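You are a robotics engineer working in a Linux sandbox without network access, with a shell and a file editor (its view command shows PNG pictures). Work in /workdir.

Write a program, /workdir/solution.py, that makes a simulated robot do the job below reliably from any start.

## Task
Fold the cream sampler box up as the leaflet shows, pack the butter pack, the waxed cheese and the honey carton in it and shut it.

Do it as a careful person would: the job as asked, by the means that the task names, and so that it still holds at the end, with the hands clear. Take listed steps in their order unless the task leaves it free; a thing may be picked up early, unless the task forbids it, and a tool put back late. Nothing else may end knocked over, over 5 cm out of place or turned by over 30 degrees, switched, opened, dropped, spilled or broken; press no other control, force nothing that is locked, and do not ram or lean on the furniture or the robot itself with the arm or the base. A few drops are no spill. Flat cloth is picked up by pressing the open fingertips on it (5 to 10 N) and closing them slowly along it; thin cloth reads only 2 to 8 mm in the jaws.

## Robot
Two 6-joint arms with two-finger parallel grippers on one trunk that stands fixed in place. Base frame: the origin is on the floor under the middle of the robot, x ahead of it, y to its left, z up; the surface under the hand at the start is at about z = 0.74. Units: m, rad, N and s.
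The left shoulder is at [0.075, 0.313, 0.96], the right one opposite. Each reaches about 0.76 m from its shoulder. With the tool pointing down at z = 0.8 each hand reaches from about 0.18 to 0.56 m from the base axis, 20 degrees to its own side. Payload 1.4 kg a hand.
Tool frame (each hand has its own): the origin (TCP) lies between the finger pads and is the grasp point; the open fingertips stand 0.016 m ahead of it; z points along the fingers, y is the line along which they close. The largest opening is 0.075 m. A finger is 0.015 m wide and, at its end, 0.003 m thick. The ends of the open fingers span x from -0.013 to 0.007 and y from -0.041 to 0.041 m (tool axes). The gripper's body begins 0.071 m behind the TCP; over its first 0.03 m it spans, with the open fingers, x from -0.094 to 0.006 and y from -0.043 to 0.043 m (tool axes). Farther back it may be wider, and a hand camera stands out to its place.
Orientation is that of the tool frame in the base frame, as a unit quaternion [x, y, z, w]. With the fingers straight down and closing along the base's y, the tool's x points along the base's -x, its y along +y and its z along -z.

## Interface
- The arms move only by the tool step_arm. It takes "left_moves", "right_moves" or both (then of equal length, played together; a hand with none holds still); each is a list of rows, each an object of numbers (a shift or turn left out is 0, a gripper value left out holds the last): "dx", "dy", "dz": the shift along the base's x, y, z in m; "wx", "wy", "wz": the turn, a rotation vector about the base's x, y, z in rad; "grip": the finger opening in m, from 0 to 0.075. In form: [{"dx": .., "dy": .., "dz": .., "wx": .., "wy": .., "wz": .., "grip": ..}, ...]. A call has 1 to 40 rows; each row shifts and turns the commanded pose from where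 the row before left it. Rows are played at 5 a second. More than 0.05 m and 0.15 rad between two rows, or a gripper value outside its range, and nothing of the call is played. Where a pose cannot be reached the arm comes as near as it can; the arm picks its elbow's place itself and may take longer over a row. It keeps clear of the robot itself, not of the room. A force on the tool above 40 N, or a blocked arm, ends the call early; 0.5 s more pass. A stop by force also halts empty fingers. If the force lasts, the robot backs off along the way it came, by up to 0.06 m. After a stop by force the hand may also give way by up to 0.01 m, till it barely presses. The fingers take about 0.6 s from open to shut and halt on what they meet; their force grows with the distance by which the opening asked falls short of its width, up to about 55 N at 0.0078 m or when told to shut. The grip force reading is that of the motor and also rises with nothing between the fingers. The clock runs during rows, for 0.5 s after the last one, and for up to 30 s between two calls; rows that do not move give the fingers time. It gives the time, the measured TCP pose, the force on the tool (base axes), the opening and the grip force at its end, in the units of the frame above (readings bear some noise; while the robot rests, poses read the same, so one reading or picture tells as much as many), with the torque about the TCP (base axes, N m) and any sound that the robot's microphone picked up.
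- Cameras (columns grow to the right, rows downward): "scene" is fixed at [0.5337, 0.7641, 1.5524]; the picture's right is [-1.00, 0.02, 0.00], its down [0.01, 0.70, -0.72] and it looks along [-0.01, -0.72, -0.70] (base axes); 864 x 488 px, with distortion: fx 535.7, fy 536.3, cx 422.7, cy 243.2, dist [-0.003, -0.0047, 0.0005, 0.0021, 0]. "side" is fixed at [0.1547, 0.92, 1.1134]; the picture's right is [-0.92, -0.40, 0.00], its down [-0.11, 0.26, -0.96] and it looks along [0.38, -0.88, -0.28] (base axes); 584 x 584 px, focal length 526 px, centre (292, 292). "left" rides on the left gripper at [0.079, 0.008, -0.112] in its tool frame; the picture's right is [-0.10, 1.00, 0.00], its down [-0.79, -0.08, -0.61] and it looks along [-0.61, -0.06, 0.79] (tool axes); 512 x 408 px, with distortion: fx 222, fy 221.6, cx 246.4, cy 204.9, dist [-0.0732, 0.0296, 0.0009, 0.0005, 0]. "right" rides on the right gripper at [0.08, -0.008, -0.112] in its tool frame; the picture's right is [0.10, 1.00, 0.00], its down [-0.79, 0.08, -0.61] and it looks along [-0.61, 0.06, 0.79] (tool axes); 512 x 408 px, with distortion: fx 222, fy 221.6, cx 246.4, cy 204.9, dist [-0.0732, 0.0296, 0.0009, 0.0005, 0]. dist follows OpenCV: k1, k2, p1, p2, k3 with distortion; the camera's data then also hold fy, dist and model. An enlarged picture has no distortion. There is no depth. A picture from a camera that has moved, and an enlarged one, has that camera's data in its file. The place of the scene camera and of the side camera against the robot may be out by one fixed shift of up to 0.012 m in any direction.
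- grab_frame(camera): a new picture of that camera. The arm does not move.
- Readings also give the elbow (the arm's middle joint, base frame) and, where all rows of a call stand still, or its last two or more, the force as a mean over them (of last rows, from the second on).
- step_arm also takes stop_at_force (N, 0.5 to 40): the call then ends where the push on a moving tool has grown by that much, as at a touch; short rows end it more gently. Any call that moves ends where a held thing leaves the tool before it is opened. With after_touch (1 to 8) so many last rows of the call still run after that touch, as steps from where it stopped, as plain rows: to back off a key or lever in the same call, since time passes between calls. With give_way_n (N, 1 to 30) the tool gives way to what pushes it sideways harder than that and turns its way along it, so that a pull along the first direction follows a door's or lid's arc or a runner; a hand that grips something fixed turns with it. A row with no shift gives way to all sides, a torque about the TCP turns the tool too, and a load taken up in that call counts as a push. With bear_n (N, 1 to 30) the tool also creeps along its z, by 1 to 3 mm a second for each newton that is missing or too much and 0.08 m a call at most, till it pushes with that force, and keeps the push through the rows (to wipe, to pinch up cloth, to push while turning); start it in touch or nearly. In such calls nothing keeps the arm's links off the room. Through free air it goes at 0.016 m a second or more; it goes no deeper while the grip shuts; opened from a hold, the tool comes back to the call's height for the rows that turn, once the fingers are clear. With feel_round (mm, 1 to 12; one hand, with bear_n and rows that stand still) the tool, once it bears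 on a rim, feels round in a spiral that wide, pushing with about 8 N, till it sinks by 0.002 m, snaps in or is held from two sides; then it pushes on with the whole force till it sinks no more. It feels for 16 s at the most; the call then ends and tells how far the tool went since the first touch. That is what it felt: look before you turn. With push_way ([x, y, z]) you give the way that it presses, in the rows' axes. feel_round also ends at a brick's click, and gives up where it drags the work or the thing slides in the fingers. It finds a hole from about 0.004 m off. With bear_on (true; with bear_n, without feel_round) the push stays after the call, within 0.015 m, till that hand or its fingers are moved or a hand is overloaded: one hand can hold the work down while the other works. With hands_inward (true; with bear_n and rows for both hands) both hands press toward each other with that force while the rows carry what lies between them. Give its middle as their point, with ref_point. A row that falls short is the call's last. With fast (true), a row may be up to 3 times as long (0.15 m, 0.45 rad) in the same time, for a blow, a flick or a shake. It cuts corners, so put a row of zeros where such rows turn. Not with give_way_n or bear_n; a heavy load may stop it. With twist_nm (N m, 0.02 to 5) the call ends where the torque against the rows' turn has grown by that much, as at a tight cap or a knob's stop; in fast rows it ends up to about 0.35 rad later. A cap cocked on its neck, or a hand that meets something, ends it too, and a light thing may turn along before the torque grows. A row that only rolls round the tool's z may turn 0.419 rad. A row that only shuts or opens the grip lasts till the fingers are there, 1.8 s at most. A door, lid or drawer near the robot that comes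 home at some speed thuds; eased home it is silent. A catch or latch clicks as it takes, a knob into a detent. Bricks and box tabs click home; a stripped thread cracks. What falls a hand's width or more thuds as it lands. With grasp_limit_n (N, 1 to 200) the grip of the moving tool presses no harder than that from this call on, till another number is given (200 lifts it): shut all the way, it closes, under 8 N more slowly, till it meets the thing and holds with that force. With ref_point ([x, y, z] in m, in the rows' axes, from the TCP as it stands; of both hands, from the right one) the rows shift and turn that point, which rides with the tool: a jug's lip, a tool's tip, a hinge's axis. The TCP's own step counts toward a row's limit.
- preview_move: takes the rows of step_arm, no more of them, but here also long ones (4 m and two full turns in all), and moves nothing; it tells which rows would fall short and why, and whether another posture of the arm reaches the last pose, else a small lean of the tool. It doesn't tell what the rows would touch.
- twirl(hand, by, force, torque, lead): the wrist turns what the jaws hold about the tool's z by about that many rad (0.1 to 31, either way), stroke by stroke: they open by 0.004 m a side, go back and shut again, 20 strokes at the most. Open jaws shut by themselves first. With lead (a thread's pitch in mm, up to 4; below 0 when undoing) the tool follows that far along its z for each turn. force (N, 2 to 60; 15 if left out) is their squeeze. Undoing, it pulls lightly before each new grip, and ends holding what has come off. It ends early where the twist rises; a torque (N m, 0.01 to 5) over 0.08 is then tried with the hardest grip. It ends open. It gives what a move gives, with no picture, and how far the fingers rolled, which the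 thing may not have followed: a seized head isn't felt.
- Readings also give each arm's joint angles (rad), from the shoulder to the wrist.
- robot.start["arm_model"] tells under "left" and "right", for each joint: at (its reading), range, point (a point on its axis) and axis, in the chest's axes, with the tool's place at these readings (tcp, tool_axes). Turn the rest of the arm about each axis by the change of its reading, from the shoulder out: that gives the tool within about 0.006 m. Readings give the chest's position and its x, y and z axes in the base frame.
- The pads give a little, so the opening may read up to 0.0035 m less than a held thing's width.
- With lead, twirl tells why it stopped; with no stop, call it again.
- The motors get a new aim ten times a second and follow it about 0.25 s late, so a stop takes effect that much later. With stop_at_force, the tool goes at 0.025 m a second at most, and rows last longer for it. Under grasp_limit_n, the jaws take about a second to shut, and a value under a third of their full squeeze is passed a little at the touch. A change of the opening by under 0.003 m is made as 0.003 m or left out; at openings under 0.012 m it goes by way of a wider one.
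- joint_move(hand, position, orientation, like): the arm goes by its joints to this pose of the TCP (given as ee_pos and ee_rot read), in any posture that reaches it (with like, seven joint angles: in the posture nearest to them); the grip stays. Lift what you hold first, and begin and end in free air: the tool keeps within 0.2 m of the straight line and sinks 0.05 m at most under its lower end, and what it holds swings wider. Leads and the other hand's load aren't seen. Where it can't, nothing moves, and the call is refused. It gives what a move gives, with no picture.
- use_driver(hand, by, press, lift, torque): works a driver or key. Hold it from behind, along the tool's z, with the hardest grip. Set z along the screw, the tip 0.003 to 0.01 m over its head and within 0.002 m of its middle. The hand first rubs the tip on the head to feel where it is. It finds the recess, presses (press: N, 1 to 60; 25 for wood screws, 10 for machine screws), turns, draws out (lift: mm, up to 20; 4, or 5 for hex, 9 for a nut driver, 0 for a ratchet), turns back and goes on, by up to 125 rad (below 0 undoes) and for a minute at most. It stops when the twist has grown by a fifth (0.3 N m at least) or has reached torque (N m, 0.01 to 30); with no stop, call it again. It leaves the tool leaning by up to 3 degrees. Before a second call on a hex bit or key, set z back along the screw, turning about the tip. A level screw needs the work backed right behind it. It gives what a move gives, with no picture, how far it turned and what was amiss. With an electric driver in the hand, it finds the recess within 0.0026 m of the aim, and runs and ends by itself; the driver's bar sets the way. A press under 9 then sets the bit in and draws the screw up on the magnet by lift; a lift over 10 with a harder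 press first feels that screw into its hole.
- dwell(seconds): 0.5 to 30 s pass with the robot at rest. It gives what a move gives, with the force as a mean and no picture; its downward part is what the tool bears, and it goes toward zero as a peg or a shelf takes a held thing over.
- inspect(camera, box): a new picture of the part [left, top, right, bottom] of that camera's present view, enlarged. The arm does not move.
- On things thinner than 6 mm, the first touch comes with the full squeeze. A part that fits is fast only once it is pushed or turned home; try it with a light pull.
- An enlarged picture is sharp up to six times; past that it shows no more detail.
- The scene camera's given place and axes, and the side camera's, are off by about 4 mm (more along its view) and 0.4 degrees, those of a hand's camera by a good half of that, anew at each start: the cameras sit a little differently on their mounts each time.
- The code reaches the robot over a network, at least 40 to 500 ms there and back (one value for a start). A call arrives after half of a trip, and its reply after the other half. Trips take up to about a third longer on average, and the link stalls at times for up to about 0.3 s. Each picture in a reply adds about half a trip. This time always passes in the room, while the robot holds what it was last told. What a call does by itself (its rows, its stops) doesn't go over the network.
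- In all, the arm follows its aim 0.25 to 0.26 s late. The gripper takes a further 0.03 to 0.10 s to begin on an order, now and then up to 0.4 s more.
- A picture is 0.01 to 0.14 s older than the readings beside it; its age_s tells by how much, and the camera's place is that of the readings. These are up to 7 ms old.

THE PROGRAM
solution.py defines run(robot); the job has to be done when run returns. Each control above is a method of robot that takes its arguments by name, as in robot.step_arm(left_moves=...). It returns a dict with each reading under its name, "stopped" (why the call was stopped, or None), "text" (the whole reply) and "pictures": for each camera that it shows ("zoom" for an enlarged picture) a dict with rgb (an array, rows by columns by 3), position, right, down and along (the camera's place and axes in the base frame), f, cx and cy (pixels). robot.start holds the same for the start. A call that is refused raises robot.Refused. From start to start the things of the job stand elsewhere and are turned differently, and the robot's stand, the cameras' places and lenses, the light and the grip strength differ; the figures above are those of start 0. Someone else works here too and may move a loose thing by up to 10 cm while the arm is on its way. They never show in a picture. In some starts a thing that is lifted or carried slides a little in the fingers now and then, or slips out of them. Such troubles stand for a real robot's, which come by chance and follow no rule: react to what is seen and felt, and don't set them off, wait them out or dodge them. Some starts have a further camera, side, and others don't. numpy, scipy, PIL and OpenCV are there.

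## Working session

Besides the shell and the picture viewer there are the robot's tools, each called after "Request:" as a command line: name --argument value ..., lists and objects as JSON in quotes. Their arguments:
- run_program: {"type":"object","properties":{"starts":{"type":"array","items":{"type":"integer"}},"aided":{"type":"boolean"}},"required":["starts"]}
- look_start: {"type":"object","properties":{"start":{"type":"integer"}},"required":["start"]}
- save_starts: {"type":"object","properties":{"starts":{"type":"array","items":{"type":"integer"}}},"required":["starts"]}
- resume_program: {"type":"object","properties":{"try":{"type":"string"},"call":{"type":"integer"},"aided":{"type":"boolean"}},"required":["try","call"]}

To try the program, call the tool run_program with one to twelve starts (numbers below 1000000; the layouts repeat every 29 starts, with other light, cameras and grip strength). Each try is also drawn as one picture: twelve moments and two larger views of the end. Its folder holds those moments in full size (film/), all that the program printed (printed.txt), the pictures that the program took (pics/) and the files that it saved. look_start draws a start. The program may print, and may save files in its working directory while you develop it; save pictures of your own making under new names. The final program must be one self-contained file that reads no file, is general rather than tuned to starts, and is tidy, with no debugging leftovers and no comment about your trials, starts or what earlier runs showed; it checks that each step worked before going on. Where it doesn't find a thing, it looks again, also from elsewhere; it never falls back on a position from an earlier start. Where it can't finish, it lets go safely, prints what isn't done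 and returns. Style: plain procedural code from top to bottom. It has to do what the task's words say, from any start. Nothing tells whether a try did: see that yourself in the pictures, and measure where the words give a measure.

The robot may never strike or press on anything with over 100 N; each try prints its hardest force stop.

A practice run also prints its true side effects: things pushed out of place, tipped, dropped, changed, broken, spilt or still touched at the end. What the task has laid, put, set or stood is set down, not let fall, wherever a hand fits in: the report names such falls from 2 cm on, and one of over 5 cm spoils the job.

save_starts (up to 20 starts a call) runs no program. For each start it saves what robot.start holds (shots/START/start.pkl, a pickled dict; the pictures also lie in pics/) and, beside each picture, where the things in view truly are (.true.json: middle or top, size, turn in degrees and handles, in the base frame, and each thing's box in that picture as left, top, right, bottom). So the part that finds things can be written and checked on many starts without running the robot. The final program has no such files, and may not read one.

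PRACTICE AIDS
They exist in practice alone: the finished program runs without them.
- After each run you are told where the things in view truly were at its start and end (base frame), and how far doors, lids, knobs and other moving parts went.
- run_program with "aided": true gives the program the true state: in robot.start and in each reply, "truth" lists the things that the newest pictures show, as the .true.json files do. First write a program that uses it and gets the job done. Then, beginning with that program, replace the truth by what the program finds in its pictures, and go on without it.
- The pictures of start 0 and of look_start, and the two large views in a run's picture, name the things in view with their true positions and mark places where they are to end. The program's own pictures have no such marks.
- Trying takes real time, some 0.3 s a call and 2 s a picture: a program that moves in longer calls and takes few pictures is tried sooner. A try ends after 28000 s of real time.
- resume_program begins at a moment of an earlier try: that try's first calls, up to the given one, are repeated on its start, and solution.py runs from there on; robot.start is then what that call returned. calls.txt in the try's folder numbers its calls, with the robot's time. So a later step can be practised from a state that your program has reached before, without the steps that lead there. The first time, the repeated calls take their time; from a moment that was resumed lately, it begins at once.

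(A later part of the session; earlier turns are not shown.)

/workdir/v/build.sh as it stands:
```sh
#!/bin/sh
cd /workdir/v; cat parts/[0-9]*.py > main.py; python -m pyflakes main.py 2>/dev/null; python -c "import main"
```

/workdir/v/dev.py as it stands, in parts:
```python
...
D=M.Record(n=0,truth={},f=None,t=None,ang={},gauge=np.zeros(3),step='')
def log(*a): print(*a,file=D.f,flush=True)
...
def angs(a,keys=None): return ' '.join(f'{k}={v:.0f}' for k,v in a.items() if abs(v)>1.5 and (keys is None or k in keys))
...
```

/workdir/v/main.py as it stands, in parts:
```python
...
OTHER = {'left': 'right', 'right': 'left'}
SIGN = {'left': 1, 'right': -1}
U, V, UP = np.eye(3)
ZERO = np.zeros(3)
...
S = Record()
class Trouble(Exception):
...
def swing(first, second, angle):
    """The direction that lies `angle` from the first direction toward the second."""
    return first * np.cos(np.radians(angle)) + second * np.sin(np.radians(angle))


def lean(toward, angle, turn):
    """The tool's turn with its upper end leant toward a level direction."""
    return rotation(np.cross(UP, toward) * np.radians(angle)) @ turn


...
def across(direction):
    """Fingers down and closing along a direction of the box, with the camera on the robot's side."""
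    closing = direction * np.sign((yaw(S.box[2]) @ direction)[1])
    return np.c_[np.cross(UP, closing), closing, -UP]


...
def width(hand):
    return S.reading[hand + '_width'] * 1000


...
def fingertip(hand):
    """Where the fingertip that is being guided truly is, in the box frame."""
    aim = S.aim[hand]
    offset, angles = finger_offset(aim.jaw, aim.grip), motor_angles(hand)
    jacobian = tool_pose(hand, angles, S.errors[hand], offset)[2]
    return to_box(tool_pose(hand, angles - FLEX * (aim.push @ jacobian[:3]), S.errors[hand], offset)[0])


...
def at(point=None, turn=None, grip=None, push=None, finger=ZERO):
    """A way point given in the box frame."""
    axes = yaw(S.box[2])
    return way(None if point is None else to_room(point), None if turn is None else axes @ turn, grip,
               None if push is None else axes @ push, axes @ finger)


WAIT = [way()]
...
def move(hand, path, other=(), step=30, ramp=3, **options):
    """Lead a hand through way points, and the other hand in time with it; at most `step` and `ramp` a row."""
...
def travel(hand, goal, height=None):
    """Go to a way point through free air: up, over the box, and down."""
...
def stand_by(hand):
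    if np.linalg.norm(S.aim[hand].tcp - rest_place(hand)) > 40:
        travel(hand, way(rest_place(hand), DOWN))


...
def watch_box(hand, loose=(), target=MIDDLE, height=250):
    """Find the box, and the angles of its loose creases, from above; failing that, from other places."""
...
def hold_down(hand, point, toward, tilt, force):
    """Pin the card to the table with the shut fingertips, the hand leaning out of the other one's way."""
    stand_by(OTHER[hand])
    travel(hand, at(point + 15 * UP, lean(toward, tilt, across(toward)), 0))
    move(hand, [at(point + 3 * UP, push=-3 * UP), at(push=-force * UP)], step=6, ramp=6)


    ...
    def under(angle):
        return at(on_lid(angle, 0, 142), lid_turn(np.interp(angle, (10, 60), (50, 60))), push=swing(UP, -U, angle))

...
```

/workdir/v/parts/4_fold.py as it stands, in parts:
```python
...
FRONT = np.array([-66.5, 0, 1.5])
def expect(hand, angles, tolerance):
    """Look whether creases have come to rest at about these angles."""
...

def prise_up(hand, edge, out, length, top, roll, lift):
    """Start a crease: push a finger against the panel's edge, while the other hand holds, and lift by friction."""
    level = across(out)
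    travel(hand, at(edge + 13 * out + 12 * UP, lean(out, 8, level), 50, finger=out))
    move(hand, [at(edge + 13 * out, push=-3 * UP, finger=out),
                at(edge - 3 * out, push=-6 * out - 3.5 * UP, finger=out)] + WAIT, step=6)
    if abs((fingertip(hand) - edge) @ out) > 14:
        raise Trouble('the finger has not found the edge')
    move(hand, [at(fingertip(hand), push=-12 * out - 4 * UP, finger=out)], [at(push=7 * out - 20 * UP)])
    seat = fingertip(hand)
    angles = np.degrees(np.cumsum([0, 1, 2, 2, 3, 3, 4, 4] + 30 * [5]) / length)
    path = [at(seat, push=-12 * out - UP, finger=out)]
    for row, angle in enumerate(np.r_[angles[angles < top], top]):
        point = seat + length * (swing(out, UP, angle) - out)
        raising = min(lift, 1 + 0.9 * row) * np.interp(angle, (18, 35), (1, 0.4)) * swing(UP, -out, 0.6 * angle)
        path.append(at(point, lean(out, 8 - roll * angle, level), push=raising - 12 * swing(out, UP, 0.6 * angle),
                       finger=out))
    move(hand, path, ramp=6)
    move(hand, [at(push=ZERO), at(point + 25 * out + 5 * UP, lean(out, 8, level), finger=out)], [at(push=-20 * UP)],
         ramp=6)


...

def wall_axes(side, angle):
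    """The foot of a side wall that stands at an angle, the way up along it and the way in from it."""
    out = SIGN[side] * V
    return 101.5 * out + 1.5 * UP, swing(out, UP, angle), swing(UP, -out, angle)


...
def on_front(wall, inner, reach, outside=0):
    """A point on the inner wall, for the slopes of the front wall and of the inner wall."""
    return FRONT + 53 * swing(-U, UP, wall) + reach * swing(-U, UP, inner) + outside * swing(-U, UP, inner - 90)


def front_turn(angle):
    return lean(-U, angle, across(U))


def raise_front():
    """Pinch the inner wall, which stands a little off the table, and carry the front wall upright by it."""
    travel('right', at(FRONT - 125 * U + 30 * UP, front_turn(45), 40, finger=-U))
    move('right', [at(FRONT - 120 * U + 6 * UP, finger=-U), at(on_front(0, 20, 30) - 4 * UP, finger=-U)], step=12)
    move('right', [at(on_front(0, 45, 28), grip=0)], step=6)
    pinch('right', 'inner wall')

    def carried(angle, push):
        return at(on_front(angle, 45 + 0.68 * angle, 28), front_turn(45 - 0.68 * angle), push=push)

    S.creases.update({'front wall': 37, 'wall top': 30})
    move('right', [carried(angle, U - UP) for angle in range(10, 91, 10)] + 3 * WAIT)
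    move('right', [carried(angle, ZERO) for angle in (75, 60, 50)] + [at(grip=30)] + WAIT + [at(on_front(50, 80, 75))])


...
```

```bash
cd /workdir; sed -n 38,140p v/parts/5_lid.py
```

```text
    move('left', [under(angle) for angle in range(15, 61, 5)] + 3 * WAIT)
    move('left', [under(angle) for angle in range(60, 11, -8)] + [at(312 * U + 40 * UP, push=ZERO)], [at(push=ZERO)])
    move('right', [at(grip=36)] + 2 * WAIT + [at(GRIP_ON_FRONT + 60 * UP)])
    expect('left', {'back wall': 16}, 8)


def fold_rim(hand, name, hinge, out, held, tilt, stroke, rest):
    """Slip a finger under a wing or the flap, pin the lid to the table with the other hand, and sweep it over."""
    other, level = OTHER[hand], across(out)
    stand_by(other)
    travel(hand, at(hinge + 70 * out + 9 * UP, lean(out, 45, level), 0))
    move(hand, [at(hinge + 28 * out + 7 * UP)], step=15)

    def over_lid(angle, push=ZERO):
        return at(on_lid(angle, 0, held[0] - 117.8) + held[1] * V + 1.5 * UP, lean(-out, tilt, level), 0, push)

    travel(other, over_lid(45))
    move(other, [over_lid(angle) for angle in (35, 25, 15, 8)] + [over_lid(0, -3 * UP), at(push=-20 * UP)], step=9, ramp=6)
    S.creases[name] = rest
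    move(hand, [at(hinge + reach * out + height * UP, push=inward * -out + upward * UP)
                for reach, height, inward, upward in stroke], step=8, ramp=6)
    move(other, [at(push=ZERO)] + [over_lid(angle) for angle in (10, 20, 30, 40, 50)], ramp=8)


# For each way point: how far out from the crease and how high the finger is, and how hard it pushes in and up.
FLAP_STROKE = [(26, 20, 2, 5.2), (16, 30, 4.5, 3.6), (-2, 33, 6.5, 1), (-2, 33, 6.5, 1), (15, 35, 0, 0), (50, 50, 0, 0)]
WING_STROKE = ([(26, 20, 1.8, 4.8), (16, 30, 4.2, 3.3), (0, 33, 6, 1), (-20, 28, 6, 0), (-20, 28, 6, 0),
                (-28, 16, 3.6, -4.2)] + 10 * [(-30, 5, 2, -12)]
               + [(-26, 18, 0, 0), (-10, 32, 0, 0), (15, 38, 0, 0), (50, 65, 0, 0)])


def fold_flap():
    """Fold the flap only a little past square: it must stay springy to hold the lid shut."""
    watch_box('left', ['flap'])
    if S.creases['flap'] < 35:
        fold_rim('left', 'flap', 240 * U, U, (170, 0), 25, FLAP_STROKE, 52)
        expect('right', {'flap': 55}, 20)


def fold_wing(hand):
    """Fold a wing flat on the lid, so that it rests just past square."""
    name, out = hand + ' wing', SIGN[hand] * V
    watch_box(hand, [name])
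    if S.creases[name] < 80:
        fold_rim(hand, name, 190 * U + 97.3 * out, out, (172, -35 * SIGN[hand]), 15, WING_STROKE, 97)
        expect(OTHER[hand], {name: 97}, 17)


# ---------------------------------------------------------------- packing

# For each thing: where across the box it is let down, and where it is then slid to.
SLOTS = {'butter pack': (0, 0), 'waxed cheese': (60, 54), 'honey carton': (-60, -53)}


def seen_in_slot(view, name):
    """Whether a thing's colour shows where it belongs in the box."""
    top = to_room(np.array([3, SLOTS[name][1], 35])) + np.array([radius * swing(U, V, angle) for radius in (14, 18, 22, 25)
                                                                  for angle in range(0, 360, 10)])
    return sample(coloured(view, name), project(view, top[None])).mean() > 0.3


def pack(name):
    """Set a thing into its place in the box."""
    watch_box('left')
    hand = watch_item(name)
    heading = min(grip_headings(name), key=lambda angle: grip_cost(hand, name, angle))
    final = wrap(S.box[2] - 90) - (SIGN[hand] * 90 if name == 'butter pack' else 0)
    start, clear = np.r_[S.items[name][:2], 10], box_height() + 22
    turn = yaw(final - heading) @ pick_up(hand, name, heading)
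    above, end = (to_room(np.array([3, across_box, 14])) for across_box in SLOTS[name])
    move(hand, [way(start + 15 * UP), way(np.r_[start[:2], clear]), way(np.r_[above[:2], clear], turn),
                way(above + 48 * UP)] + WAIT, step=25)
    move(hand, [way(above), way(end), way(end - UP, push=-UP)] + WAIT, step=7)
    put_down(hand, name)
    if not seen_in_slot(watch_box(hand, target=ZERO), name):
        raise Trouble(f'the {name} is not in its place')


# ---------------------------------------------------------------- shutting

def behind_lid(wall, lid, reach, force):
    return at(on_lid(wall, lid, reach, 3), lid_turn(55), push=force * swing(UP, -U, wall + lid))


def astride_flap(lid, flap, reach, inward=0, down=0):
    """Open fingers, the front one on the flap at `reach` from its crease and the other one behind the lid."""
    point = on_lid(90, lid, 122.2) + reach * swing(UP, -U, lid + flap) + 1.5 * swing(U, UP, lid + flap)
    gap = 66.5 - (point[2] - 54.3) * np.tan(np.radians(min(lid, 89))) - point[0]
    return at(point + inward * U, lid_turn(0), np.clip(gap, 40, 70) if lid < 80 else 70, inward * U - down * UP, -U)


def stand_lid_up():
    """Hold the box by its front wall, and raise the back wall and the lid from behind."""
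    grip_front_wall()
    travel('left', at(295 * U + 60 * UP, lid_turn(55), 0))
    move('left', [at(280 * U + 20 * UP), at(200 * U + 16 * UP)], [at(push=-5 * UP)])
    S.creases.update({'back wall': 45, 'lid': 10})
    move('left', [behind_lid(*place) for place in ((20, 0, 90, 1), (35, 0, 80, 1), (50, 0, 70, 1), (65, 0, 70, 1.5),
                                                   (80, 0, 70, 1.5), (90, 10, 70, 2), (90, 25, 70, 3))] + WAIT,
         [at(push=2 * U - 5 * UP)], step=15)
    move('left', [behind_lid(85, 22, 70, 1)], [at(push=ZERO)])
    move('right', [at(grip=28)] + 2 * WAIT + [at(GRIP_ON_FRONT + 40 * UP), at(-105 * U + 130 * UP),
                                              at(-95 * U + 215 * UP), at(20 * U + 208 * UP, grip=40)])
```

View /workdir/runs/076_start1/film.png

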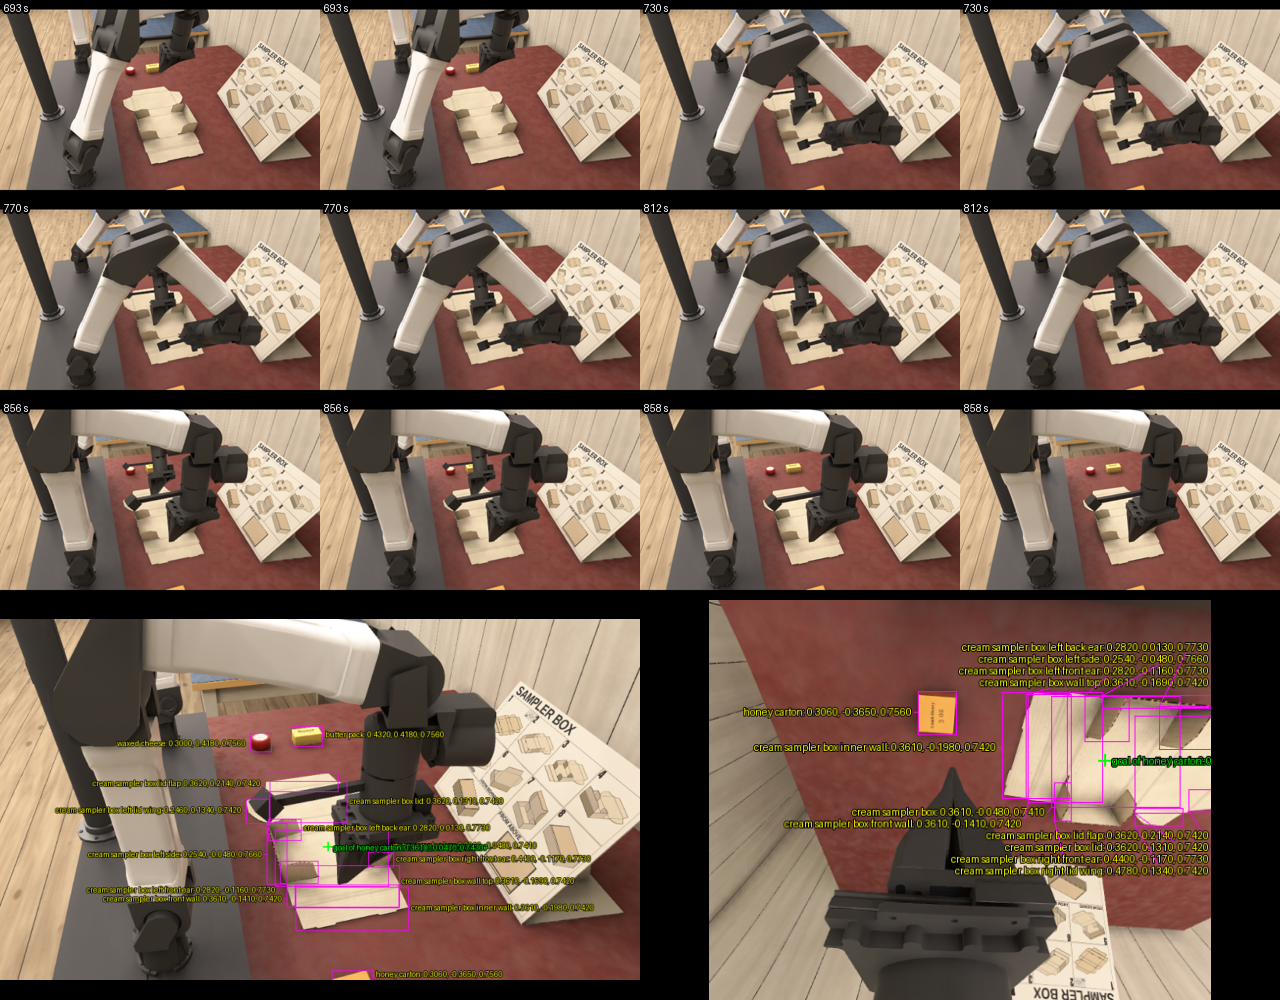

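```bash
cd /workdir; for r in 070_start1 070_start8 071_start1 069_start0; do python v/sh.py $r t prise_up | head -14; done; sed -n 1,60p w/steps.py
```

```text
# 070_start1
# 070_start8
# 071_start1
212 prise_up:979 R[1.1 -166.4 14.] e[-1.1 0.9 -2.] F[-0.8 -0.7 0.8] w49.9 box [-0.1 0.5] 0
213 prise_up:980 R[2.9 -148.6 -1.7] e[-2.9 -0.9 1.7] F[-0.2 -8.1 1.] w50.4 box [-0.1 0.5] 0
214 prise_up:982 R[1.8 -149.3 -1.9] e[1.2 0.7 0.2] F[2.4 -12.2 -1.2] w51.0 L[-3.7 47.7 2.3] e[3.7 -2.7 0.7] F[-2.7 8.1 19.8] w0.0 box [-0.1 0.5] 0
215 prise_up:991 R[1.7 -135.3 34.9] e[0.1 -4.2 -6.8] F[-1.8 -10.9 6.] w51.0 box [-0.1 0.5] 0 Rs=47
216 prise_up:992 R[1.6 -164.6 32.7] e[0.1 0. 0.4] F[4.1 2.3 -2.4] w49.9 L[-1. 48. 2.9] e[1. -3. 0.1] F[-0.1 2.1 22.2] w0.0 box [-0.1 0.5] 0 Rs=20
227 prise_up:979 L[1.6 165.1 13.3] e[-1.6 0.4 -1.3] F[-0.2 0.8 1.3] w50.0 box [0.8 -1.8] 0
228 prise_up:980 L[2.2 148.6 -2.2] e[-2.2 0.9 2.2] F[-1.4 7.7 1.1] w50.5 box [0.8 -1.8] 0
229 prise_up:982 L[0.8 148.7 -2.4] e[1.4 -0.1 0.2] F[-4.3 15.1 3.2] w51.2 R[-2.7 -49.2 1.6] e[2.7 4.2 1.4] F[-2.2 -7.9 20.1] w0.0 box [0.8 -1.8] 0
230 prise_up:991 L[0.2 137.6 31.8] e[0.6 1.3 -4.2] F[-3.1 12.8 6.6] w51.1 box [0.8 -1.8] 0 Ls=42
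231 prise_up:992 L[1.2 163.9 30.8] e[-0.4 0. 1.7] F[3.8 -2.9 -1.3] w50.0 R[-0.2 -48.4 2.6] e[0.2 3.4 0.4] F[0.8 -0.8 20.4] w0.0 box [0.8 -1.8] 0 Ls=17
# 069_start0
from lib import *
Z=np.array([0,0,1.])
def cs(a): return np.cos(np.radians(a)),np.sin(np.radians(a))
def rot(ax,d): return Rot.from_rotvec(np.array(ax,float)/np.linalg.norm(ax)*np.radians(d)).as_matrix()
def other(h): return H[1-H.index(h)]
def sg(h): return 1 if h=='left' else -1
def lean(e,t,R=DOWN):
    """tool top leans toward horizontal direction e by t degrees"""
    return rot(np.cross(Z,e),t)@R
def across(e):
    """fingers down, closing along e, camera toward the robot"""
    y=e if e[1]>0 else -e
    return np.c_[np.cross(y,-Z),y,-Z]
def outer(R,e,g): return TIP+[0,np.sign(R[:,1]@e)*g/2,0]
def hold(x,h,p,R,F=20):
    x.go(**{h:[P(p+Z*.1,R,0,[0,0,0]),P(p+Z*.012)]})
    x.go(**{h:[P(p+Z*.003,F=[0,0,-3]),P(F=[0,0,-F])]},v=.008,df=6)
def unhold(x,h,up=.1):
    p=x.ctip(h); x.go(**{h:[P(F=[0,0,0]),P(p+Z*up)]},df=8)
def bite(x,h,o,e,L,top=38,N=12,T=5,t0=8,roll=.8,FH=20,pitch=0,key=None,g=.05):
    """friction lift. o hinge point on table, e outward, L panel length"""
    R0=rot(e,pitch*-np.sign(e[1]))@across(e); R=lean(e,t0,R0); off=outer(R,e,g); k=other(h)
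    x.go(**{h:[P(o+e*(L+.013)+Z*.07,R,g,[0,0,0],off),P(o+e*(L+.013)+Z*.01,off=off)]})
    x.go(**{h:[P(o+e*(L+.013),F=-3*Z,off=off),P(o+e*(L-.003),F=-6*e-3.5*Z,off=off),P(off=off)]},v=.006)
    p=x.tip(h,off); x.log('  seat',(p-o)@e*1000-L*1000,(p[2]-.74)*1000)
    x.go(**{h:P(p,F=-N*e-4*Z,off=off),k:P(F=.6*N*e-FH*Z)})
    p=x.tip(h,off); x.log('  seat',(p-o)@e*1000-L*1000,(p[2]-.74)*1000)
    w=[]
    w.append(P(p,F=-N*e-Z,off=off)); arc=np.cumsum([0,.001,.002,.002,.003,.003,.004,.004]+[.005]*30); arc=np.degrees(arc/L)
    for i,a in enumerate(list(arc[arc<top])+[top]):
        c,s=cs(a); r=e*c+Z*s; c,s=cs(a*.6); rf=e*c+Z*s; t=Z*c-e*s
        w.append(P(p+L*(r-e),lean(e,t0-roll*a,R0),F=-N*rf+t*min(T,1+i*.9)*np.interp(a,[18,35],[1,.4]),off=off))
    x.go(**{h:w},df=6)
    x.st('bitten',[h],key)
    p=x.ctip(h,off)
    x.go(**{h:[P(F=[0,0,0],off=off),P(p+e*.025+Z*.005,lean(e,t0,R0),off=off)],k:P(F=-FH*Z)},df=6)
    x.st('rest',[],key)
def wedge(x,h,o,e,L,top=140,T=3.5,t0=40,t1=45,r=None,pitch=0,key=None,g=.07,back=60,wait=2):
    R0=rot(e,pitch*-np.sign(e[1]))@across(e); R=lean(e,t0,R0); off=outer(R,e,g); r=r or L-.011
    x.go(**{h:[P(o+e*(L+.018)+Z*.025,R,g,[0,0,0],off),P(o+e*(L+.018)+Z*.004,off=off)]})
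    x.go(**{h:[P(o+e*(r-.002)+Z*.003,F=-2*e,off=off),P(off=off)]},v=.007)
    x.st('under',[h],key); x.log('  tipz',(x.tip(h,off)[2]-.74)*1000)
    w=[]
    for a in np.linspace(10,top,14):
        c,s=cs(a); tt=t0+(t1-t0)*np.clip((a-70)/50,0,1)
        w.append(P(o-e*.003+r*(e*c+Z*s),lean(e,tt,R0),F=(Z*c-e*s)*T if a>40 else -e*T+Z*T*.7,off=off))
    x.go(**{h:w+[P(off=off)]*(1+wait*5)})
    x.st('over',[h],key)
    w=[]
    for a in np.linspace(top,back,5):
        c,s=cs(a); w.append(P(o-e*.003+r*(e*c+Z*s),lean(e,t0+(t1-t0)*np.clip((a-70)/50,0,1),R0),F=[0,0,0],off=off))
    x.go(**{h:w+[P(o+e*(L+.02)+Z*(L+.02),off=off)]})
    x.st('rest',[],key)
def side(x,h):
    s=sg(h); e=x.B@[0,s,0]; o=x.W(0,s*101.5,0); k=other(h); key=['Ls' if s>0 else 'Rs']
    hold(x,k,x.W(0,-s*45,0),lean(-e,22,across(e)))
    bite(x,h,o,e,.051,key=key,top=36,roll=.6)
    wedge(x,h,o,e,.051,key=key)
def ear(x,h,f,top=160,sa=72,s0=.014):
    s=sg(h); e=x.B@[0,s,0]; U=x.B@[f,0,0]; c,sn=cs(sa); d=e*c+Z*sn; n=Z*c-e*sn
```

```bash
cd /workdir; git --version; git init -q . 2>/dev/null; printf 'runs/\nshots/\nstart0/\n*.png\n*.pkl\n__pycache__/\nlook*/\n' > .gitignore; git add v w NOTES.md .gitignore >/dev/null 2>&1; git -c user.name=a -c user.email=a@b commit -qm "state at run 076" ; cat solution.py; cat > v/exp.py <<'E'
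from dev import *
from main import *
def bite(hand, edge, out, length, top, roll, lift, N=12, t0=8, first=1, sink=0, tag=''):
    level = across(out)
    travel(hand, at(edge + 13 * out + 12 * UP, lean(out, t0, level), 50, finger=out))
    M.move(hand, [at(edge + 13 * out, push=-3 * UP, finger=out), at(edge - 3 * out, push=-6 * out - 3.5 * UP, finger=out)] + WAIT, step=6)
    M.move(hand, [at(fingertip(hand), push=-N * out - 4 * UP, finger=out)], [at(push=7 * out - 20 * UP)])
    seat = fingertip(hand)
    angles = np.degrees(np.cumsum([0, 1, 2, 2, 3, 3, 4, 4] + 30 * [5]) / length)
    path = [at(seat, push=-N * out - first*UP, finger=out)]
    for row, angle in enumerate(np.r_[angles[angles < top], top]):
        point = seat + length * (swing(out, UP, angle) - out)
        raising = min(lift, 1 + 0.9 * row) * np.interp(angle, (18, 35), (1, 0.4)) * swing(UP, -out, 0.6 * angle)
        path.append(at(point, lean(out, t0 - roll * angle, level), push=raising - N * swing(out, UP, 0.6 * angle), finger=out))
    M.move(hand, path, ramp=6)
    log(tag,'top',top,'N',N,'t0',t0,'lift',lift,'seat',seat,'end',fingertip(hand)-seat,angs(D.ang,('fw','wt','iw')))
    M.move(hand, [at(push=ZERO), at(point + 25 * out + 5 * UP, lean(out, 8, level), finger=out)], [at(push=-20 * UP)], ramp=6)
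def trial():
    M.watch_box('left', ['front wall', 'wall top'])
    hold_down('left', 5 * U + 32 * V, U, 33, 20)
    e=-171.5*U+25*V
    for kw in (dict(top=.4),dict(top=1.5),dict(top=2.7),dict(top=4.2),dict(top=2.7,N=8),dict(top=2.7,t0=14),dict(top=2.7,t0=14,N=8),dict(top=2.7,lift=2),dict(top=2.7,t0=20,N=8)):
        k=dict(roll=.7,lift=4); k.update(kw); bite('right',e,-U,105,**k)
STEPS=[('trial',trial)]
E
cat > solution.py <<'E'
import sys; sys.path.insert(0,'/workdir/v')
import dev,exp
def run(robot): dev.run(robot,resume=('074_start1',308),steps=exp.STEPS)
E
```

```text
import sys; sys.path.insert(0,'/workdir/v')
import dev
def run(robot): dev.run(robot,resume=('074_start1',308),first=11)bash: git: command not found
bash: git: command not found
```

Request:
resume_program --try "074_start1" --call 308 --aided true

```text
start 1: the program ran to its end; ended at 788 s after 51 calls; force stops 0; side effects: sampler is still touched; sampler right back ear is still touched; picture: runs/077_start1/film.png
truly, at the start (base frame, m): cream sampler box middle [0.407, 0.057, 0.741], turned 109.0 degrees; butter pack middle [0.435, 0.307, 0.756], turned -62.0 degrees; cream sampler box inside top [0.406, 0.056, 0.743], turned 109.0 degrees; waxed cheese middle [0.262, 0.276, 0.756], turned 175.0 degrees; honey carton middle [0.245, -0.26, 0.756], turned -163.0 degrees; cream sampler box lid middle [0.238, -0.002, 0.741], turned to -0.0 degrees (shut 90.0, open 0.0); cream sampler box back wall middle [0.32, 0.026, 0.741], turned to -0.0 degrees (shut 90.0, open 0.0); cream sampler box left lid wing middle [0.274, -0.113, 0.741], turned to 0.0 degrees (shut 90.0, open 0.0); cream sampler box right side middle [0.365, 0.177, 0.741], turned to 0.0 degrees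 (shut 90.0, open 0.0); cream sampler box left back ear middle [0.363, -0.093, 0.741], turned to 0.0 degrees (shut 90.0, open 0.0); cream sampler box right back ear middle [0.279, 0.146, 0.741], turned to 0.0 degrees (shut 90.0, open 0.0); cream sampler box lid flap middle [0.16, -0.03, 0.741], turned to 0.0 degrees (shut 90.0, open 0.0); cream sampler box right lid wing middle [0.197, 0.106, 0.741], turned to 0.0 degrees (shut 90.0, open 0.0); cream sampler box right front ear middle [0.452, 0.207, 0.741], turned to -0.0 degrees (shut 90.0, open 0.0); cream sampler box left side middle [0.449, -0.063, 0.741], turned to 0.0 degrees (shut 90.0, open 0.0); cream sampler box front wall middle [0.494, 0.087, 0.741], turned to -0.0 degrees (shut 90.0, open 0.0)
truly, at the end (base frame, m): cream sampler box middle [0.361, -0.046, 0.741], turned 0.0 degrees; butter pack middle [0.432, 0.418, 0.756], turned 1.0 degrees; cream sampler box inside top [0.361, -0.044, 0.743], turned 0.0 degrees; waxed cheese middle [0.3, 0.418, 0.756], turned -180.0 degrees; honey carton middle [0.306, -0.365, 0.756], turned -178.0 degrees; cream sampler box inner wall middle [0.36, -0.196, 0.744], turned to 1.2 degrees (shut 90.0, open 0.0); cream sampler box left back ear middle [0.282, 0.015, 0.773], turned to 95.2 degrees (shut 90.0, open 0.0); cream sampler box wall top middle [0.361, -0.167, 0.742], turned to 1.3 degrees (shut 90.0, open 0.0); cream sampler box left side middle [0.254, -0.046, 0.766], turned to 76.5 degrees (shut 90.0, open 0.0); cream sampler box back wall middle [0.362, 0.046, 0.741], turned to 0.1 degrees (shut 90.0, open 0.0); cream sampler box front wall middle [0.361, -0.138, 0.742], turned to 0.6 degrees (shut 90.0, open 0.0); cream sampler box left front ear middle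 [0.281, -0.114, 0.773], turned to 80.0 degrees (shut 90.0, open 0.0); cream sampler box right back ear middle [0.441, 0.013, 0.773], turned to 97.7 degrees (shut 90.0, open 0.0); cream sampler box right side middle [0.468, -0.047, 0.766], turned to 76.7 degrees (shut 90.0, open 0.0); cream sampler box right front ear middle [0.44, -0.115, 0.773], turned to 80.2 degrees (shut 90.0, open 0.0); cream sampler box lid middle [0.362, 0.133, 0.742], turned to -0.0 degrees (shut 90.0, open 0.0)
truly, parts that move: cream sampler box lid turns from 90 (shut) to 0 (open) degrees: -0 at the start, -0 to 0.3 on the way, -0 at the end; cream sampler box back wall turns from 90 (shut) to 0 (open) degrees: -0 at the start, -0.4 to 0.1 on the way, 0.1 at the end; cream sampler box left lid wing turns from 90 (shut) to 0 (open) degrees: 0 at the start, 0 to 0.3 on the way, 0.3 at the end; cream sampler box right side turns from 90 (shut) to 0 (open) degrees: 0 at the start, 0 to 76.9 on the way, 76.7 at the end; cream sampler box left back ear turns from 90 (shut) to 0 (open) degrees: 0 at the start, 0 to 95.3 on the way, 95.2 at the end; cream sampler box right back ear turns from 90 (shut) to 0 (open) degrees: 0 at the start, 0 to 97.7 on the way, 97.7 at the end; cream sampler box lid flap turns from 90 (shut) to 0 (open) degrees: 0 at the start, 0 to 0.4 on the way, 0.4 at the end; cream sampler box right lid wing turns from 90 (shut) to 0 (open) degrees: 0 at the start, 0 to 0.3 on the way, 0.3 at the end
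```

```bash
cd /workdir; python v/sh.py
```

```text
# 077_start1
  312 box l ok 0.96/328 [360.4 -51.7 449. ] err [-1.9 -1.2 -0.8] fw=3/1 wt=-1/0
 top 0.4 N 12 t0 8 lift 4 seat [-168.8   24.6   -1.9] end [-0.1  0.3  1.2] 
 top 1.5 N 12 t0 8 lift 4 seat [-168.9   24.6   -2.6] end [-0.3  0.3  3.5] fw=2
 top 2.7 N 12 t0 8 lift 4 seat [-169.    25.5   -2.3] end [0.1 0.7 6.3] fw=3
 top 4.2 N 12 t0 8 lift 4 seat [-168.3   24.6   -2.4] end [ 0.2  0.9 10.1] fw=4 wt=4 iw=3
 top 2.7 N 8 t0 8 lift 4 seat [-168.7   23.9   -2.3] end [0.  0.4 6.8] fw=4 wt=2
 top 2.7 N 12 t0 14 lift 4 seat [-168.3   23.5   -2.1] end [-0.4  0.8  7.6] fw=3 wt=2 iw=2
 top 2.7 N 8 t0 14 lift 4 seat [-168.7   24.5   -2.3] end [-0.2  0.6  6.5] fw=3
 top 2.7 N 12 t0 8 lift 2 seat [-168.3   24.5   -2.5] end [-0.4  0.4  4.3] fw=2
 top 2.7 N 8 t0 20 lift 4 seat [-169.    24.7   -1.7] end [-0.   0.5  7. ] fw=3
== 0 trial ok n=359 t=788 cpu=1 [361. -46.  90.] Rs=77 Lbe=95 Rbe=98 Rfe=80 Ls=76 Lfe=80 
```

```bash
cd /workdir
mkdir -p v/snap; cp v/main.py v/snap/076.py
cat > v/exp.py <<'E'
from dev import *
from main import *
def bite(hand, edge, out, length, top, N=16, down=25, gap=6, t0=6, pieces=1):
    level = across(out)
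    pin = edge + (gap - 75) * out + 3 * UP
    hinge = edge - length * out
    travel(hand, at(pin + 14 * UP, lean(out, 2, level), 75, finger=-out))
    M.move(hand, [at(pin, push=-3 * UP, finger=-out), at(pin, lean(out, t0, level), push=-down * UP, finger=-out)] + WAIT, step=6, ramp=6)
    M.move(hand, [at(pin, grip=60, finger=-out)] + 3 * WAIT, grasp_limit_n=N)
    log(' seat', width(hand), S.reading[hand + '_finger_force'], fingertip(hand) - pin)
    path = [at(pin, lean(out, 2, level), finger=-out)]
    for angle in [a for a in (1, 3, 6, 10, 15, 20, 26, 32, 39, 46, 53, 60) if a <= top]:
        span = hinge + length * swing(out, UP, angle) - pin
        path.append(at(pin, lean(out, -np.degrees(np.arcsin(span[2] / np.linalg.norm(span))), level), np.linalg.norm(span) - 9, finger=-out))
    for part in np.array_split(np.arange(len(path)), pieces):
        M.move(hand, [path[i] for i in part])
        log(' up', width(hand), S.reading[hand + '_finger_force'], fingertip(hand) - pin, angs(D.ang, ('fw', 'wt', 'iw', 'fl', 'lid')))
    M.move(hand, [at(pin, grip=75, finger=-out)] + WAIT + [at(push=ZERO), at(pin + 15 * out + 60 * UP, finger=-out)], ramp=7, grasp_limit_n=200)
    log(' rest', angs(D.ang, ('fw', 'wt', 'iw', 'fl', 'lid')))
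def trial():
    M.watch_box('left', ['front wall', 'wall top'])
    stand_by('left')
    bite('right', -171.5 * U + 10 * V, -U, 54, 46)
    stand_by('right')
    M.watch_box('left', ['front wall', 'wall top'])
    bite('left', 281.5 * U, U, 41.5, 46, pieces=1)
    stand_by('left')
STEPS=[('trial',trial)]
E
```

```text
(no output)
```

Request:
resume_program --try "074_start1" --call 308 --aided true

```text
start 1: the program ran to its end; ended at 738 s after 20 calls; force stops 0; side effects: none; picture: runs/078_start1/film.png
truly, at the start (base frame, m): cream sampler box middle [0.407, 0.057, 0.741], turned 109.0 degrees; butter pack middle [0.435, 0.307, 0.756], turned -62.0 degrees; cream sampler box inside top [0.406, 0.056, 0.743], turned 109.0 degrees; waxed cheese middle [0.262, 0.276, 0.756], turned 175.0 degrees; honey carton middle [0.245, -0.26, 0.756], turned -163.0 degrees; cream sampler box lid middle [0.238, -0.002, 0.741], turned to -0.0 degrees (shut 90.0, open 0.0); cream sampler box back wall middle [0.32, 0.026, 0.741], turned to -0.0 degrees (shut 90.0, open 0.0); cream sampler box left lid wing middle [0.274, -0.113, 0.741], turned to 0.0 degrees (shut 90.0, open 0.0); cream sampler box right side middle [0.365, 0.177, 0.741], turned to 0.0 degrees (shut 90.0, open 0.0); cream sampler box left back ear middle [0.363, -0.093, 0.741], turned to 0.0 degrees (shut 90.0, open 0.0); cream sampler box right back ear middle [0.279, 0.146, 0.741], turned to 0.0 degrees (shut 90.0, open 0.0); cream sampler box lid flap middle [0.16, -0.03, 0.741], turned to 0.0 degrees (shut 90.0, open 0.0); cream sampler box right lid wing middle [0.197, 0.106, 0.741], turned to 0.0 degrees (shut 90.0, open 0.0); cream sampler box right front ear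 middle [0.452, 0.207, 0.741], turned to -0.0 degrees (shut 90.0, open 0.0); cream sampler box left side middle [0.449, -0.063, 0.741], turned to 0.0 degrees (shut 90.0, open 0.0); cream sampler box front wall middle [0.494, 0.087, 0.741], turned to -0.0 degrees (shut 90.0, open 0.0)
truly, at the end (base frame, m): cream sampler box middle [0.363, -0.047, 0.742], turned -1.0 degrees; butter pack middle [0.432, 0.418, 0.756], turned 1.0 degrees; cream sampler box inside top [0.363, -0.045, 0.743], turned -1.0 degrees; waxed cheese middle [0.3, 0.418, 0.756], turned -180.0 degrees; honey carton middle [0.306, -0.365, 0.756], turned -178.0 degrees; cream sampler box lid flap middle [0.368, 0.214, 0.749], turned to 19.5 degrees (shut 90.0, open 0.0); cream sampler box inner wall middle [0.36, -0.196, 0.746], turned to 3.7 degrees (shut 90.0, open 0.0); cream sampler box wall top middle [0.361, -0.168, 0.742], turned to 5.3 degrees (shut 90.0, open 0.0); cream sampler box left front ear middle [0.282, -0.114, 0.773], turned to 79.7 degrees (shut 90.0, open 0.0); cream sampler box front wall middle [0.361, -0.139, 0.742], turned to -0.0 degrees (shut 90.0, open 0.0); cream sampler box left lid wing middle [0.25, 0.138, 0.742], turned to 0.3 degrees (shut 90.0, open 0.0); cream sampler box lid middle [0.366, 0.133, 0.742], turned to 0.0 degrees (shut 90.0, open 0.0); cream sampler box right front ear middle [0.442, -0.12, 0.773], turned to 73.4 degrees (shut 90.0, open 0.0); cream sampler box left side middle [0.255, -0.045, 0.766], turned to 76.4 degrees (shut 90.0, open 0.0); cream sampler box right lid wing middle [0.482, 0.133, 0.742], turned to 0.4 degrees (shut 90.0, open 0.0); cream sampler box left back ear middle [0.284, 0.016, 0.773], turned to 95.0 degrees (shut 90.0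, open 0.0)
truly, parts that move: cream sampler box lid turns from 90 (shut) to 0 (open) degrees: -0 at the start, -0 to 0.3 on the way, 0 at the end; cream sampler box back wall turns from 90 (shut) to 0 (open) degrees: -0 at the start, -0.4 to -0 on the way, -0 at the end; cream sampler box left lid wing turns from 90 (shut) to 0 (open) degrees: 0 at the start, 0 to 0.3 on the way, 0.3 at the end; cream sampler box right side turns from 90 (shut) to 0 (open) degrees: 0 at the start, 0 to 76.5 on the way, 76.3 at the end; cream sampler box left back ear turns from 90 (shut) to 0 (open) degrees: 0 at the start, 0 to 95.3 on the way, 95 at the end; cream sampler box right back ear turns from 90 (shut) to 0 (open) degrees: 0 at the start, 0 to 95.5 on the way, 95.2 at the end; cream sampler box lid flap turns from 90 (shut) to 0 (open) degrees: 0 at the start, 0 to 47.6 on the way, 19.5 at the end; cream sampler box right lid wing turns from 90 (shut) to 0 (open) degrees: 0 at the start, 0 to 0.4 on the way, 0.4 at the end
```

```bash
cd /workdir; python v/sh.py; python v/sh.py - t bite
```

```text
# 078_start1
  312 box l ok 0.96/330 [360.3 -51.8 449. ] err [-2.  -1.4 -0.8] fw=2/1 wt=-1/0
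 seat 64.8 13.1 [-9.2 -1.1 -2.4]
 up 55.4 5.6 [-11.6   2.8  -0.5] wt=23 iw=20
 rest wt=5 iw=4
  322 box l ok 0.97/323 [362.1 -54.8 448.1] err [-2.3 -1.4 -0.7] fw=3/-0 wt=5/5
 seat 69.2 13.4 [ 8.3 -1.6 -1.3]
 up 60.400000000000006 7.3 [7.8 0.7 1.8] fl=48 wt=5 iw=4
 rest fl=20 wt=5 iw=4
== 0 trial ok n=328 t=738 cpu=1 [363. -47.  89.] Rs=76 Lbe=95 Rbe=95 fl=20 Rfe=73 Ls=76 wt=5 iw=4 Lfe=80 
# 078_start1
314 bite:7 R[-102.4 8.6 20.9] e[-0.1 1.4 -3.9] F[-1.6 3.6 1.6] w75.0 box [1.4 -2.] 1
315 bite:8 R[-106.4 9.3 0.5] e[3.9 0.7 2.5] F[5.6 -1.2 23.2] w74.9 box [0.4 -2.] 1 fw=0
316 bite:9 R[-111.7 8.9 0.6] e[9.2 1.1 2.4] F[0.2 1. 23.6] w64.8 box [-4.6 -2.1] 1
317 bite:16 R[-114.1 12.8 2.5] e[11.6 -2.8 0.5] F[-5.2 1.7 22.9] w55.4 box [-2.6 -4.1] 0 Rfe=73 wt=23 iw=20
318 bite:18 R[-119. 8.5 62.2] e[1.5 1.5 0.8] F[1.8 -1. -1.7] w74.5 box [-1.6 -4.1] 0 wt=5 iw=4
323 bite:7 L[210.7 -1. 19.6] e[1.8 1. -2.6] F[-0.3 1.6 1.6] w75.0 box [1.5 -2.3] 1
324 bite:8 L[214.3 0.5 1.2] e[-1.8 -0.5 1.8] F[-5.9 -1.3 26.4] w75.0 box [1.5 -2.3] 1
325 bite:9 L[220.8 -1.6 1.7] e[-8.3 1.6 1.3] F[-1.4 0.6 26.] w69.2 box [4.5 -2.2] 1
326 bite:16 L[220.3 0.7 4.8] e[-7.8 -0.7 -1.8] F[3.4 1.9 24.2] w60.4 box [4.5 -2.2] 1 fl=48
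327 bite:18 L[230.1 -0. 60.8] e[-2.6 0. 2.2] F[-2.4 -2.3 -1.6] w74.6 box [3.5 -2.2] 1 fl=20
```

```bash
cd /workdir
python - <<'E'
import re
p='v/parts/4_fold.py'; s=open(p).read()
a=s.index('def prise_up'); b=s.index('def wall_axes')
s=s[:a]+'''def prise_up(hand, edge, out, length, top):
    """Start a crease: pin the card with one fingertip, close the other one on the panel's edge, and roll the hand."""
    pin, level = edge - 69 * out + 3 * UP, across(out)
    stand_by(OTHER[hand])
    travel(hand, at(pin + 14 * UP, lean(out, 2, level), 75, finger=-out))
    move(hand, [at(pin, push=-3 * UP, finger=-out), at(pin, lean(out, 6, level), push=-25 * UP, finger=-out)] + WAIT,
         step=6, ramp=6)
    move(hand, [at(pin, grip=57, finger=-out)] + 3 * WAIT, grasp_limit_n=16)
    path = []
    for angle in top * np.linspace(0, 1, 12) ** 1.7:
        span = edge + length * (swing(out, UP, angle) - out) - pin
        slope = np.degrees(np.arctan2(span[2], span @ out))
        path.append(at(pin, lean(out, -slope, level), np.linalg.norm(span) - 13, finger=-out))
    move(hand, path + 3 * WAIT)
    move(hand, [at(pin, grip=75, finger=-out)] + WAIT + [at(push=ZERO), at(pin + 15 * out + 60 * UP, finger=-out)],
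         ramp=7, grasp_limit_n=200)


def fold_side(hand):
    """Carry a side wall well past upright with one finger, so that it springs back to nearly upright."""
    name, out = hand + ' side', SIGN[hand] * V
    watch_box(OTHER[hand], [name])
    if S.creases[name] > 62:
        return
    if S.creases[name] < 14:
        prise_up(hand, 152.5 * out, out, 51, 48)
        expect(OTHER[hand], {name: 22}, 11)

    def behind(angle, push):
        turn = lean(out, np.interp(angle, (70, 120), (40, 45)), across(out))
        return at(98.5 * out + 40 * swing(out, UP, angle), turn, push=push, finger=out)

    hold_down(OTHER[hand], -45 * out, -out, 22, 20)
    travel(hand, at(170 * out + 25 * UP, lean(out, 40, across(out)), 70, finger=out))
    move(hand, [at(170 * out + 4 * UP, finger=out), at(140 * out + 3 * UP, push=-2 * out, finger=out)] + WAIT, step=7)
    move(hand, [behind(angle, 3.5 * (swing(UP, -out, angle) if angle > 40 else 0.7 * UP - out))
                for angle in range(10, 141, 10)] + 11 * WAIT)
    move(hand, [behind(angle, ZERO) for angle in range(140, 59, -20)] + [at(172 * out + 70 * UP, finger=out)])
    expect(hand, {name: 73}, 11)


'''+s[b:]
s=s.replace('''    travel('right', at(FRONT - 125 * U + 30 * UP, front_turn(45), 40, finger=-U))
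    move('right', [at(FRONT - 120 * U + 6 * UP, finger=-U), at(on_front(0, 20, 30) - 4 * UP, finger=-U)], step=12)
    move('right', [at(on_front(0, 45, 28), grip=0)], step=6)
''','''    travel('right', at(FRONT - 125 * U + 30 * UP, front_turn(58), 40, finger=-U))
    move('right', [at(FRONT - 120 * U + 3 * UP, finger=-U), at(FRONT - 80 * U + 3 * UP, push=1.5 * U, finger=-U)], step=7)
    move('right', [at(on_front(0, 45, 28), front_turn(45), 0, ZERO)], step=6)
''')
s=s.replace('''    hold_down('left', 5 * U + 32 * V, U, 33, 20)
    if S.creases['front wall'] + S.creases['wall top'] < 20:
        prise_up('right', -171.5 * U + 25 * V, -U, 105, 26, 0.7, 4)
''','''    if S.creases['front wall'] + S.creases['wall top'] < 11:
        prise_up('right', -171.5 * U + 30 * V, -U, 54, 58)
        expect('left', {'wall top': 18}, 10)
    hold_down('left', 5 * U + 32 * V, U, 33, 20)
''')
open(p,'w').write(s)
E
sh v/build.sh; cat > solution.py <<'E'
import sys; sys.path.insert(0,'/workdir/v')
import dev
def run(robot): dev.run(robot,resume=('074_start1',308),first=11)
E
```

```text
(no output)
```

Request:
resume_program --try "074_start1" --call 308 --aided true

```text
start 1: the program ran to its end; ended at 862 s after 82 calls; force stops 0; side effects: none; picture: runs/079_start1/film.png
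truly, at the start (base frame, m): cream sampler box middle [0.407, 0.057, 0.741], turned 109.0 degrees; butter pack middle [0.435, 0.307, 0.756], turned -62.0 degrees; cream sampler box inside top [0.406, 0.056, 0.743], turned 109.0 degrees; waxed cheese middle [0.262, 0.276, 0.756], turned 175.0 degrees; honey carton middle [0.245, -0.26, 0.756], turned -163.0 degrees; cream sampler box lid middle [0.238, -0.002, 0.741], turned to -0.0 degrees (shut 90.0, open 0.0); cream sampler box back wall middle [0.32, 0.026, 0.741], turned to -0.0 degrees (shut 90.0, open 0.0); cream sampler box left lid wing middle [0.274, -0.113, 0.741], turned to 0.0 degrees (shut 90.0, open 0.0); cream sampler box right side middle [0.365, 0.177, 0.741], turned to 0.0 degrees (shut 90.0, open 0.0); cream sampler box left back ear middle [0.363, -0.093, 0.741], turned to 0.0 degrees (shut 90.0, open 0.0); cream sampler box right back ear middle [0.279, 0.146, 0.741], turned to 0.0 degrees (shut 90.0, open 0.0); cream sampler box lid flap middle [0.16, -0.03, 0.741], turned to 0.0 degrees (shut 90.0, open 0.0); cream sampler box right lid wing middle [0.197, 0.106, 0.741], turned to 0.0 degrees (shut 90.0, open 0.0); cream sampler box right front ear middle [0.452, 0.207, 0.741], turned to -0.0 degrees (shut 90.0, open 0.0); cream sampler box left side middle [0.449, -0.063, 0.741], turned to 0.0 degrees (shut 90.0, open 0.0); cream sampler box front wall middle [0.494, 0.087, 0.741], turned to -0.0 degrees (shut 90.0, open 0.0)
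truly, at the end (base frame, m): cream sampler box middle [0.362, -0.047, 0.741], turned -1.0 degrees; butter pack middle [0.432, 0.418, 0.756], turned 1.0 degrees; cream sampler box inside top [0.362, -0.045, 0.743], turned -1.0 degrees; waxed cheese middle [0.3, 0.418, 0.756], turned -180.0 degrees; honey carton middle [0.306, -0.365, 0.756], turned -178.0 degrees; cream sampler box inner wall middle [0.361, -0.142, 0.813], turned to 39.7 degrees (shut 90.0, open 0.0); cream sampler box lid flap middle [0.366, 0.215, 0.742], turned to 0.3 degrees (shut 90.0, open 0.0); cream sampler box wall top middle [0.361, -0.146, 0.786], turned to 7.6 degrees (shut 90.0, open 0.0); cream sampler box left front ear middle [0.282, -0.114, 0.773], turned to 80.0 degrees (shut 90.0, open 0.0); cream sampler box left lid wing middle [0.249, 0.137, 0.742], turned to 0.3 degrees (shut 90.0, open 0.0); cream sampler box front wall middle [0.361, -0.129, 0.762], turned to 53.4 degrees (shut 90.0, open 0.0); cream sampler box lid middle [0.365, 0.132, 0.742], turned to -0.1 degrees (shut 90.0, open 0.0); cream sampler box right front ear middle [0.441, -0.116, 0.773], turned to 80.3 degrees (shut 90.0, open 0.0); cream sampler box left side middle [0.255, -0.045, 0.766], turned to 76.5 degrees (shut 90.0, open 0.0); cream sampler box right lid wing middle [0.481, 0.134, 0.742], turned to 0.3 degrees (shut 90.0, open 0.0); cream sampler box left back ear middle [0.283, 0.015, 0.773], turned to 94.9 degrees (shut 90.0, open 0.0)
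truly, parts that move: cream sampler box lid turns from 90 (shut) to 0 (open) degrees: -0 at the start, -0.1 to 0.3 on the way, -0.1 at the end; cream sampler box back wall turns from 90 (shut) to 0 (open) degrees: -0 at the start, -0.4 to 0.1 on the way, 0 at the end; cream sampler box left lid wing turns from 90 (shut) to 0 (open) degrees: 0 at the start, 0 to 0.3 on the way, 0.3 at the end; cream sampler box right side turns from 90 (shut) to 0 (open) degrees: 0 at the start, 0 to 79.2 on the way, 76.2 at the end; cream sampler box left back ear turns from 90 (shut) to 0 (open) degrees: 0 at the start, 0 to 95.3 on the way, 94.9 at the end; cream sampler box right back ear turns from 90 (shut) to 0 (open) degrees: 0 at the start, 0 to 98.4 on the way, 95.8 at the end; cream sampler box lid flap turns from 90 (shut) to 0 (open) degrees: 0 at the start, 0 to 0.4 on the way, 0.3 at the end; cream sampler box right lid wing turns from 90 (shut) to 0 (open) degrees: 0 at the start, 0 to 0.3 on the way, 0.3 at the end
```

```bash
cd /workdir; python v/sh.py
```

```text
# 079_start1
  312 box l ok 0.96/332 [360.5 -52.  449. ] err [-1.9 -1.5 -0.8] fw=2/1 wt=-0/0
  322 box l ok 0.96/324 [361.3 -50.1 448.3] err [-2.  -0.7 -0.5] wt=17/4 iw=0/17
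  339 !! fold_front: the rolled wall is not in the fingers
  348 box l ok 0.89/303 [361.8 -50.3 448.4] err [-1.6 -0.8 -0.4] fw=5/54 wt=43/8
  354 !! fold_front: the inner wall is not in the fingers
  363 box l ok 0.89/307 [361.8 -50.9 448.4] err [-1.6 -0.4 -0.4] fw=11/54 wt=42/8
  369 !! fold_front: the inner wall is not in the fingers
  378 box l ok 0.92/315 [361.8 -51.5 448.5] err [-1.5 -1.1 -0.3] fw=15/53 wt=41/8
  384 !! fold_front: the inner wall is not in the fingers
== 11 the front wall FAILED n=390 t=862 cpu=2 [362. -47.  89.] Rs=76 Lbe=95 Rbe=96 Rfe=80 Ls=76 fw=53 wt=8 iw=40 Lfe=80 
```

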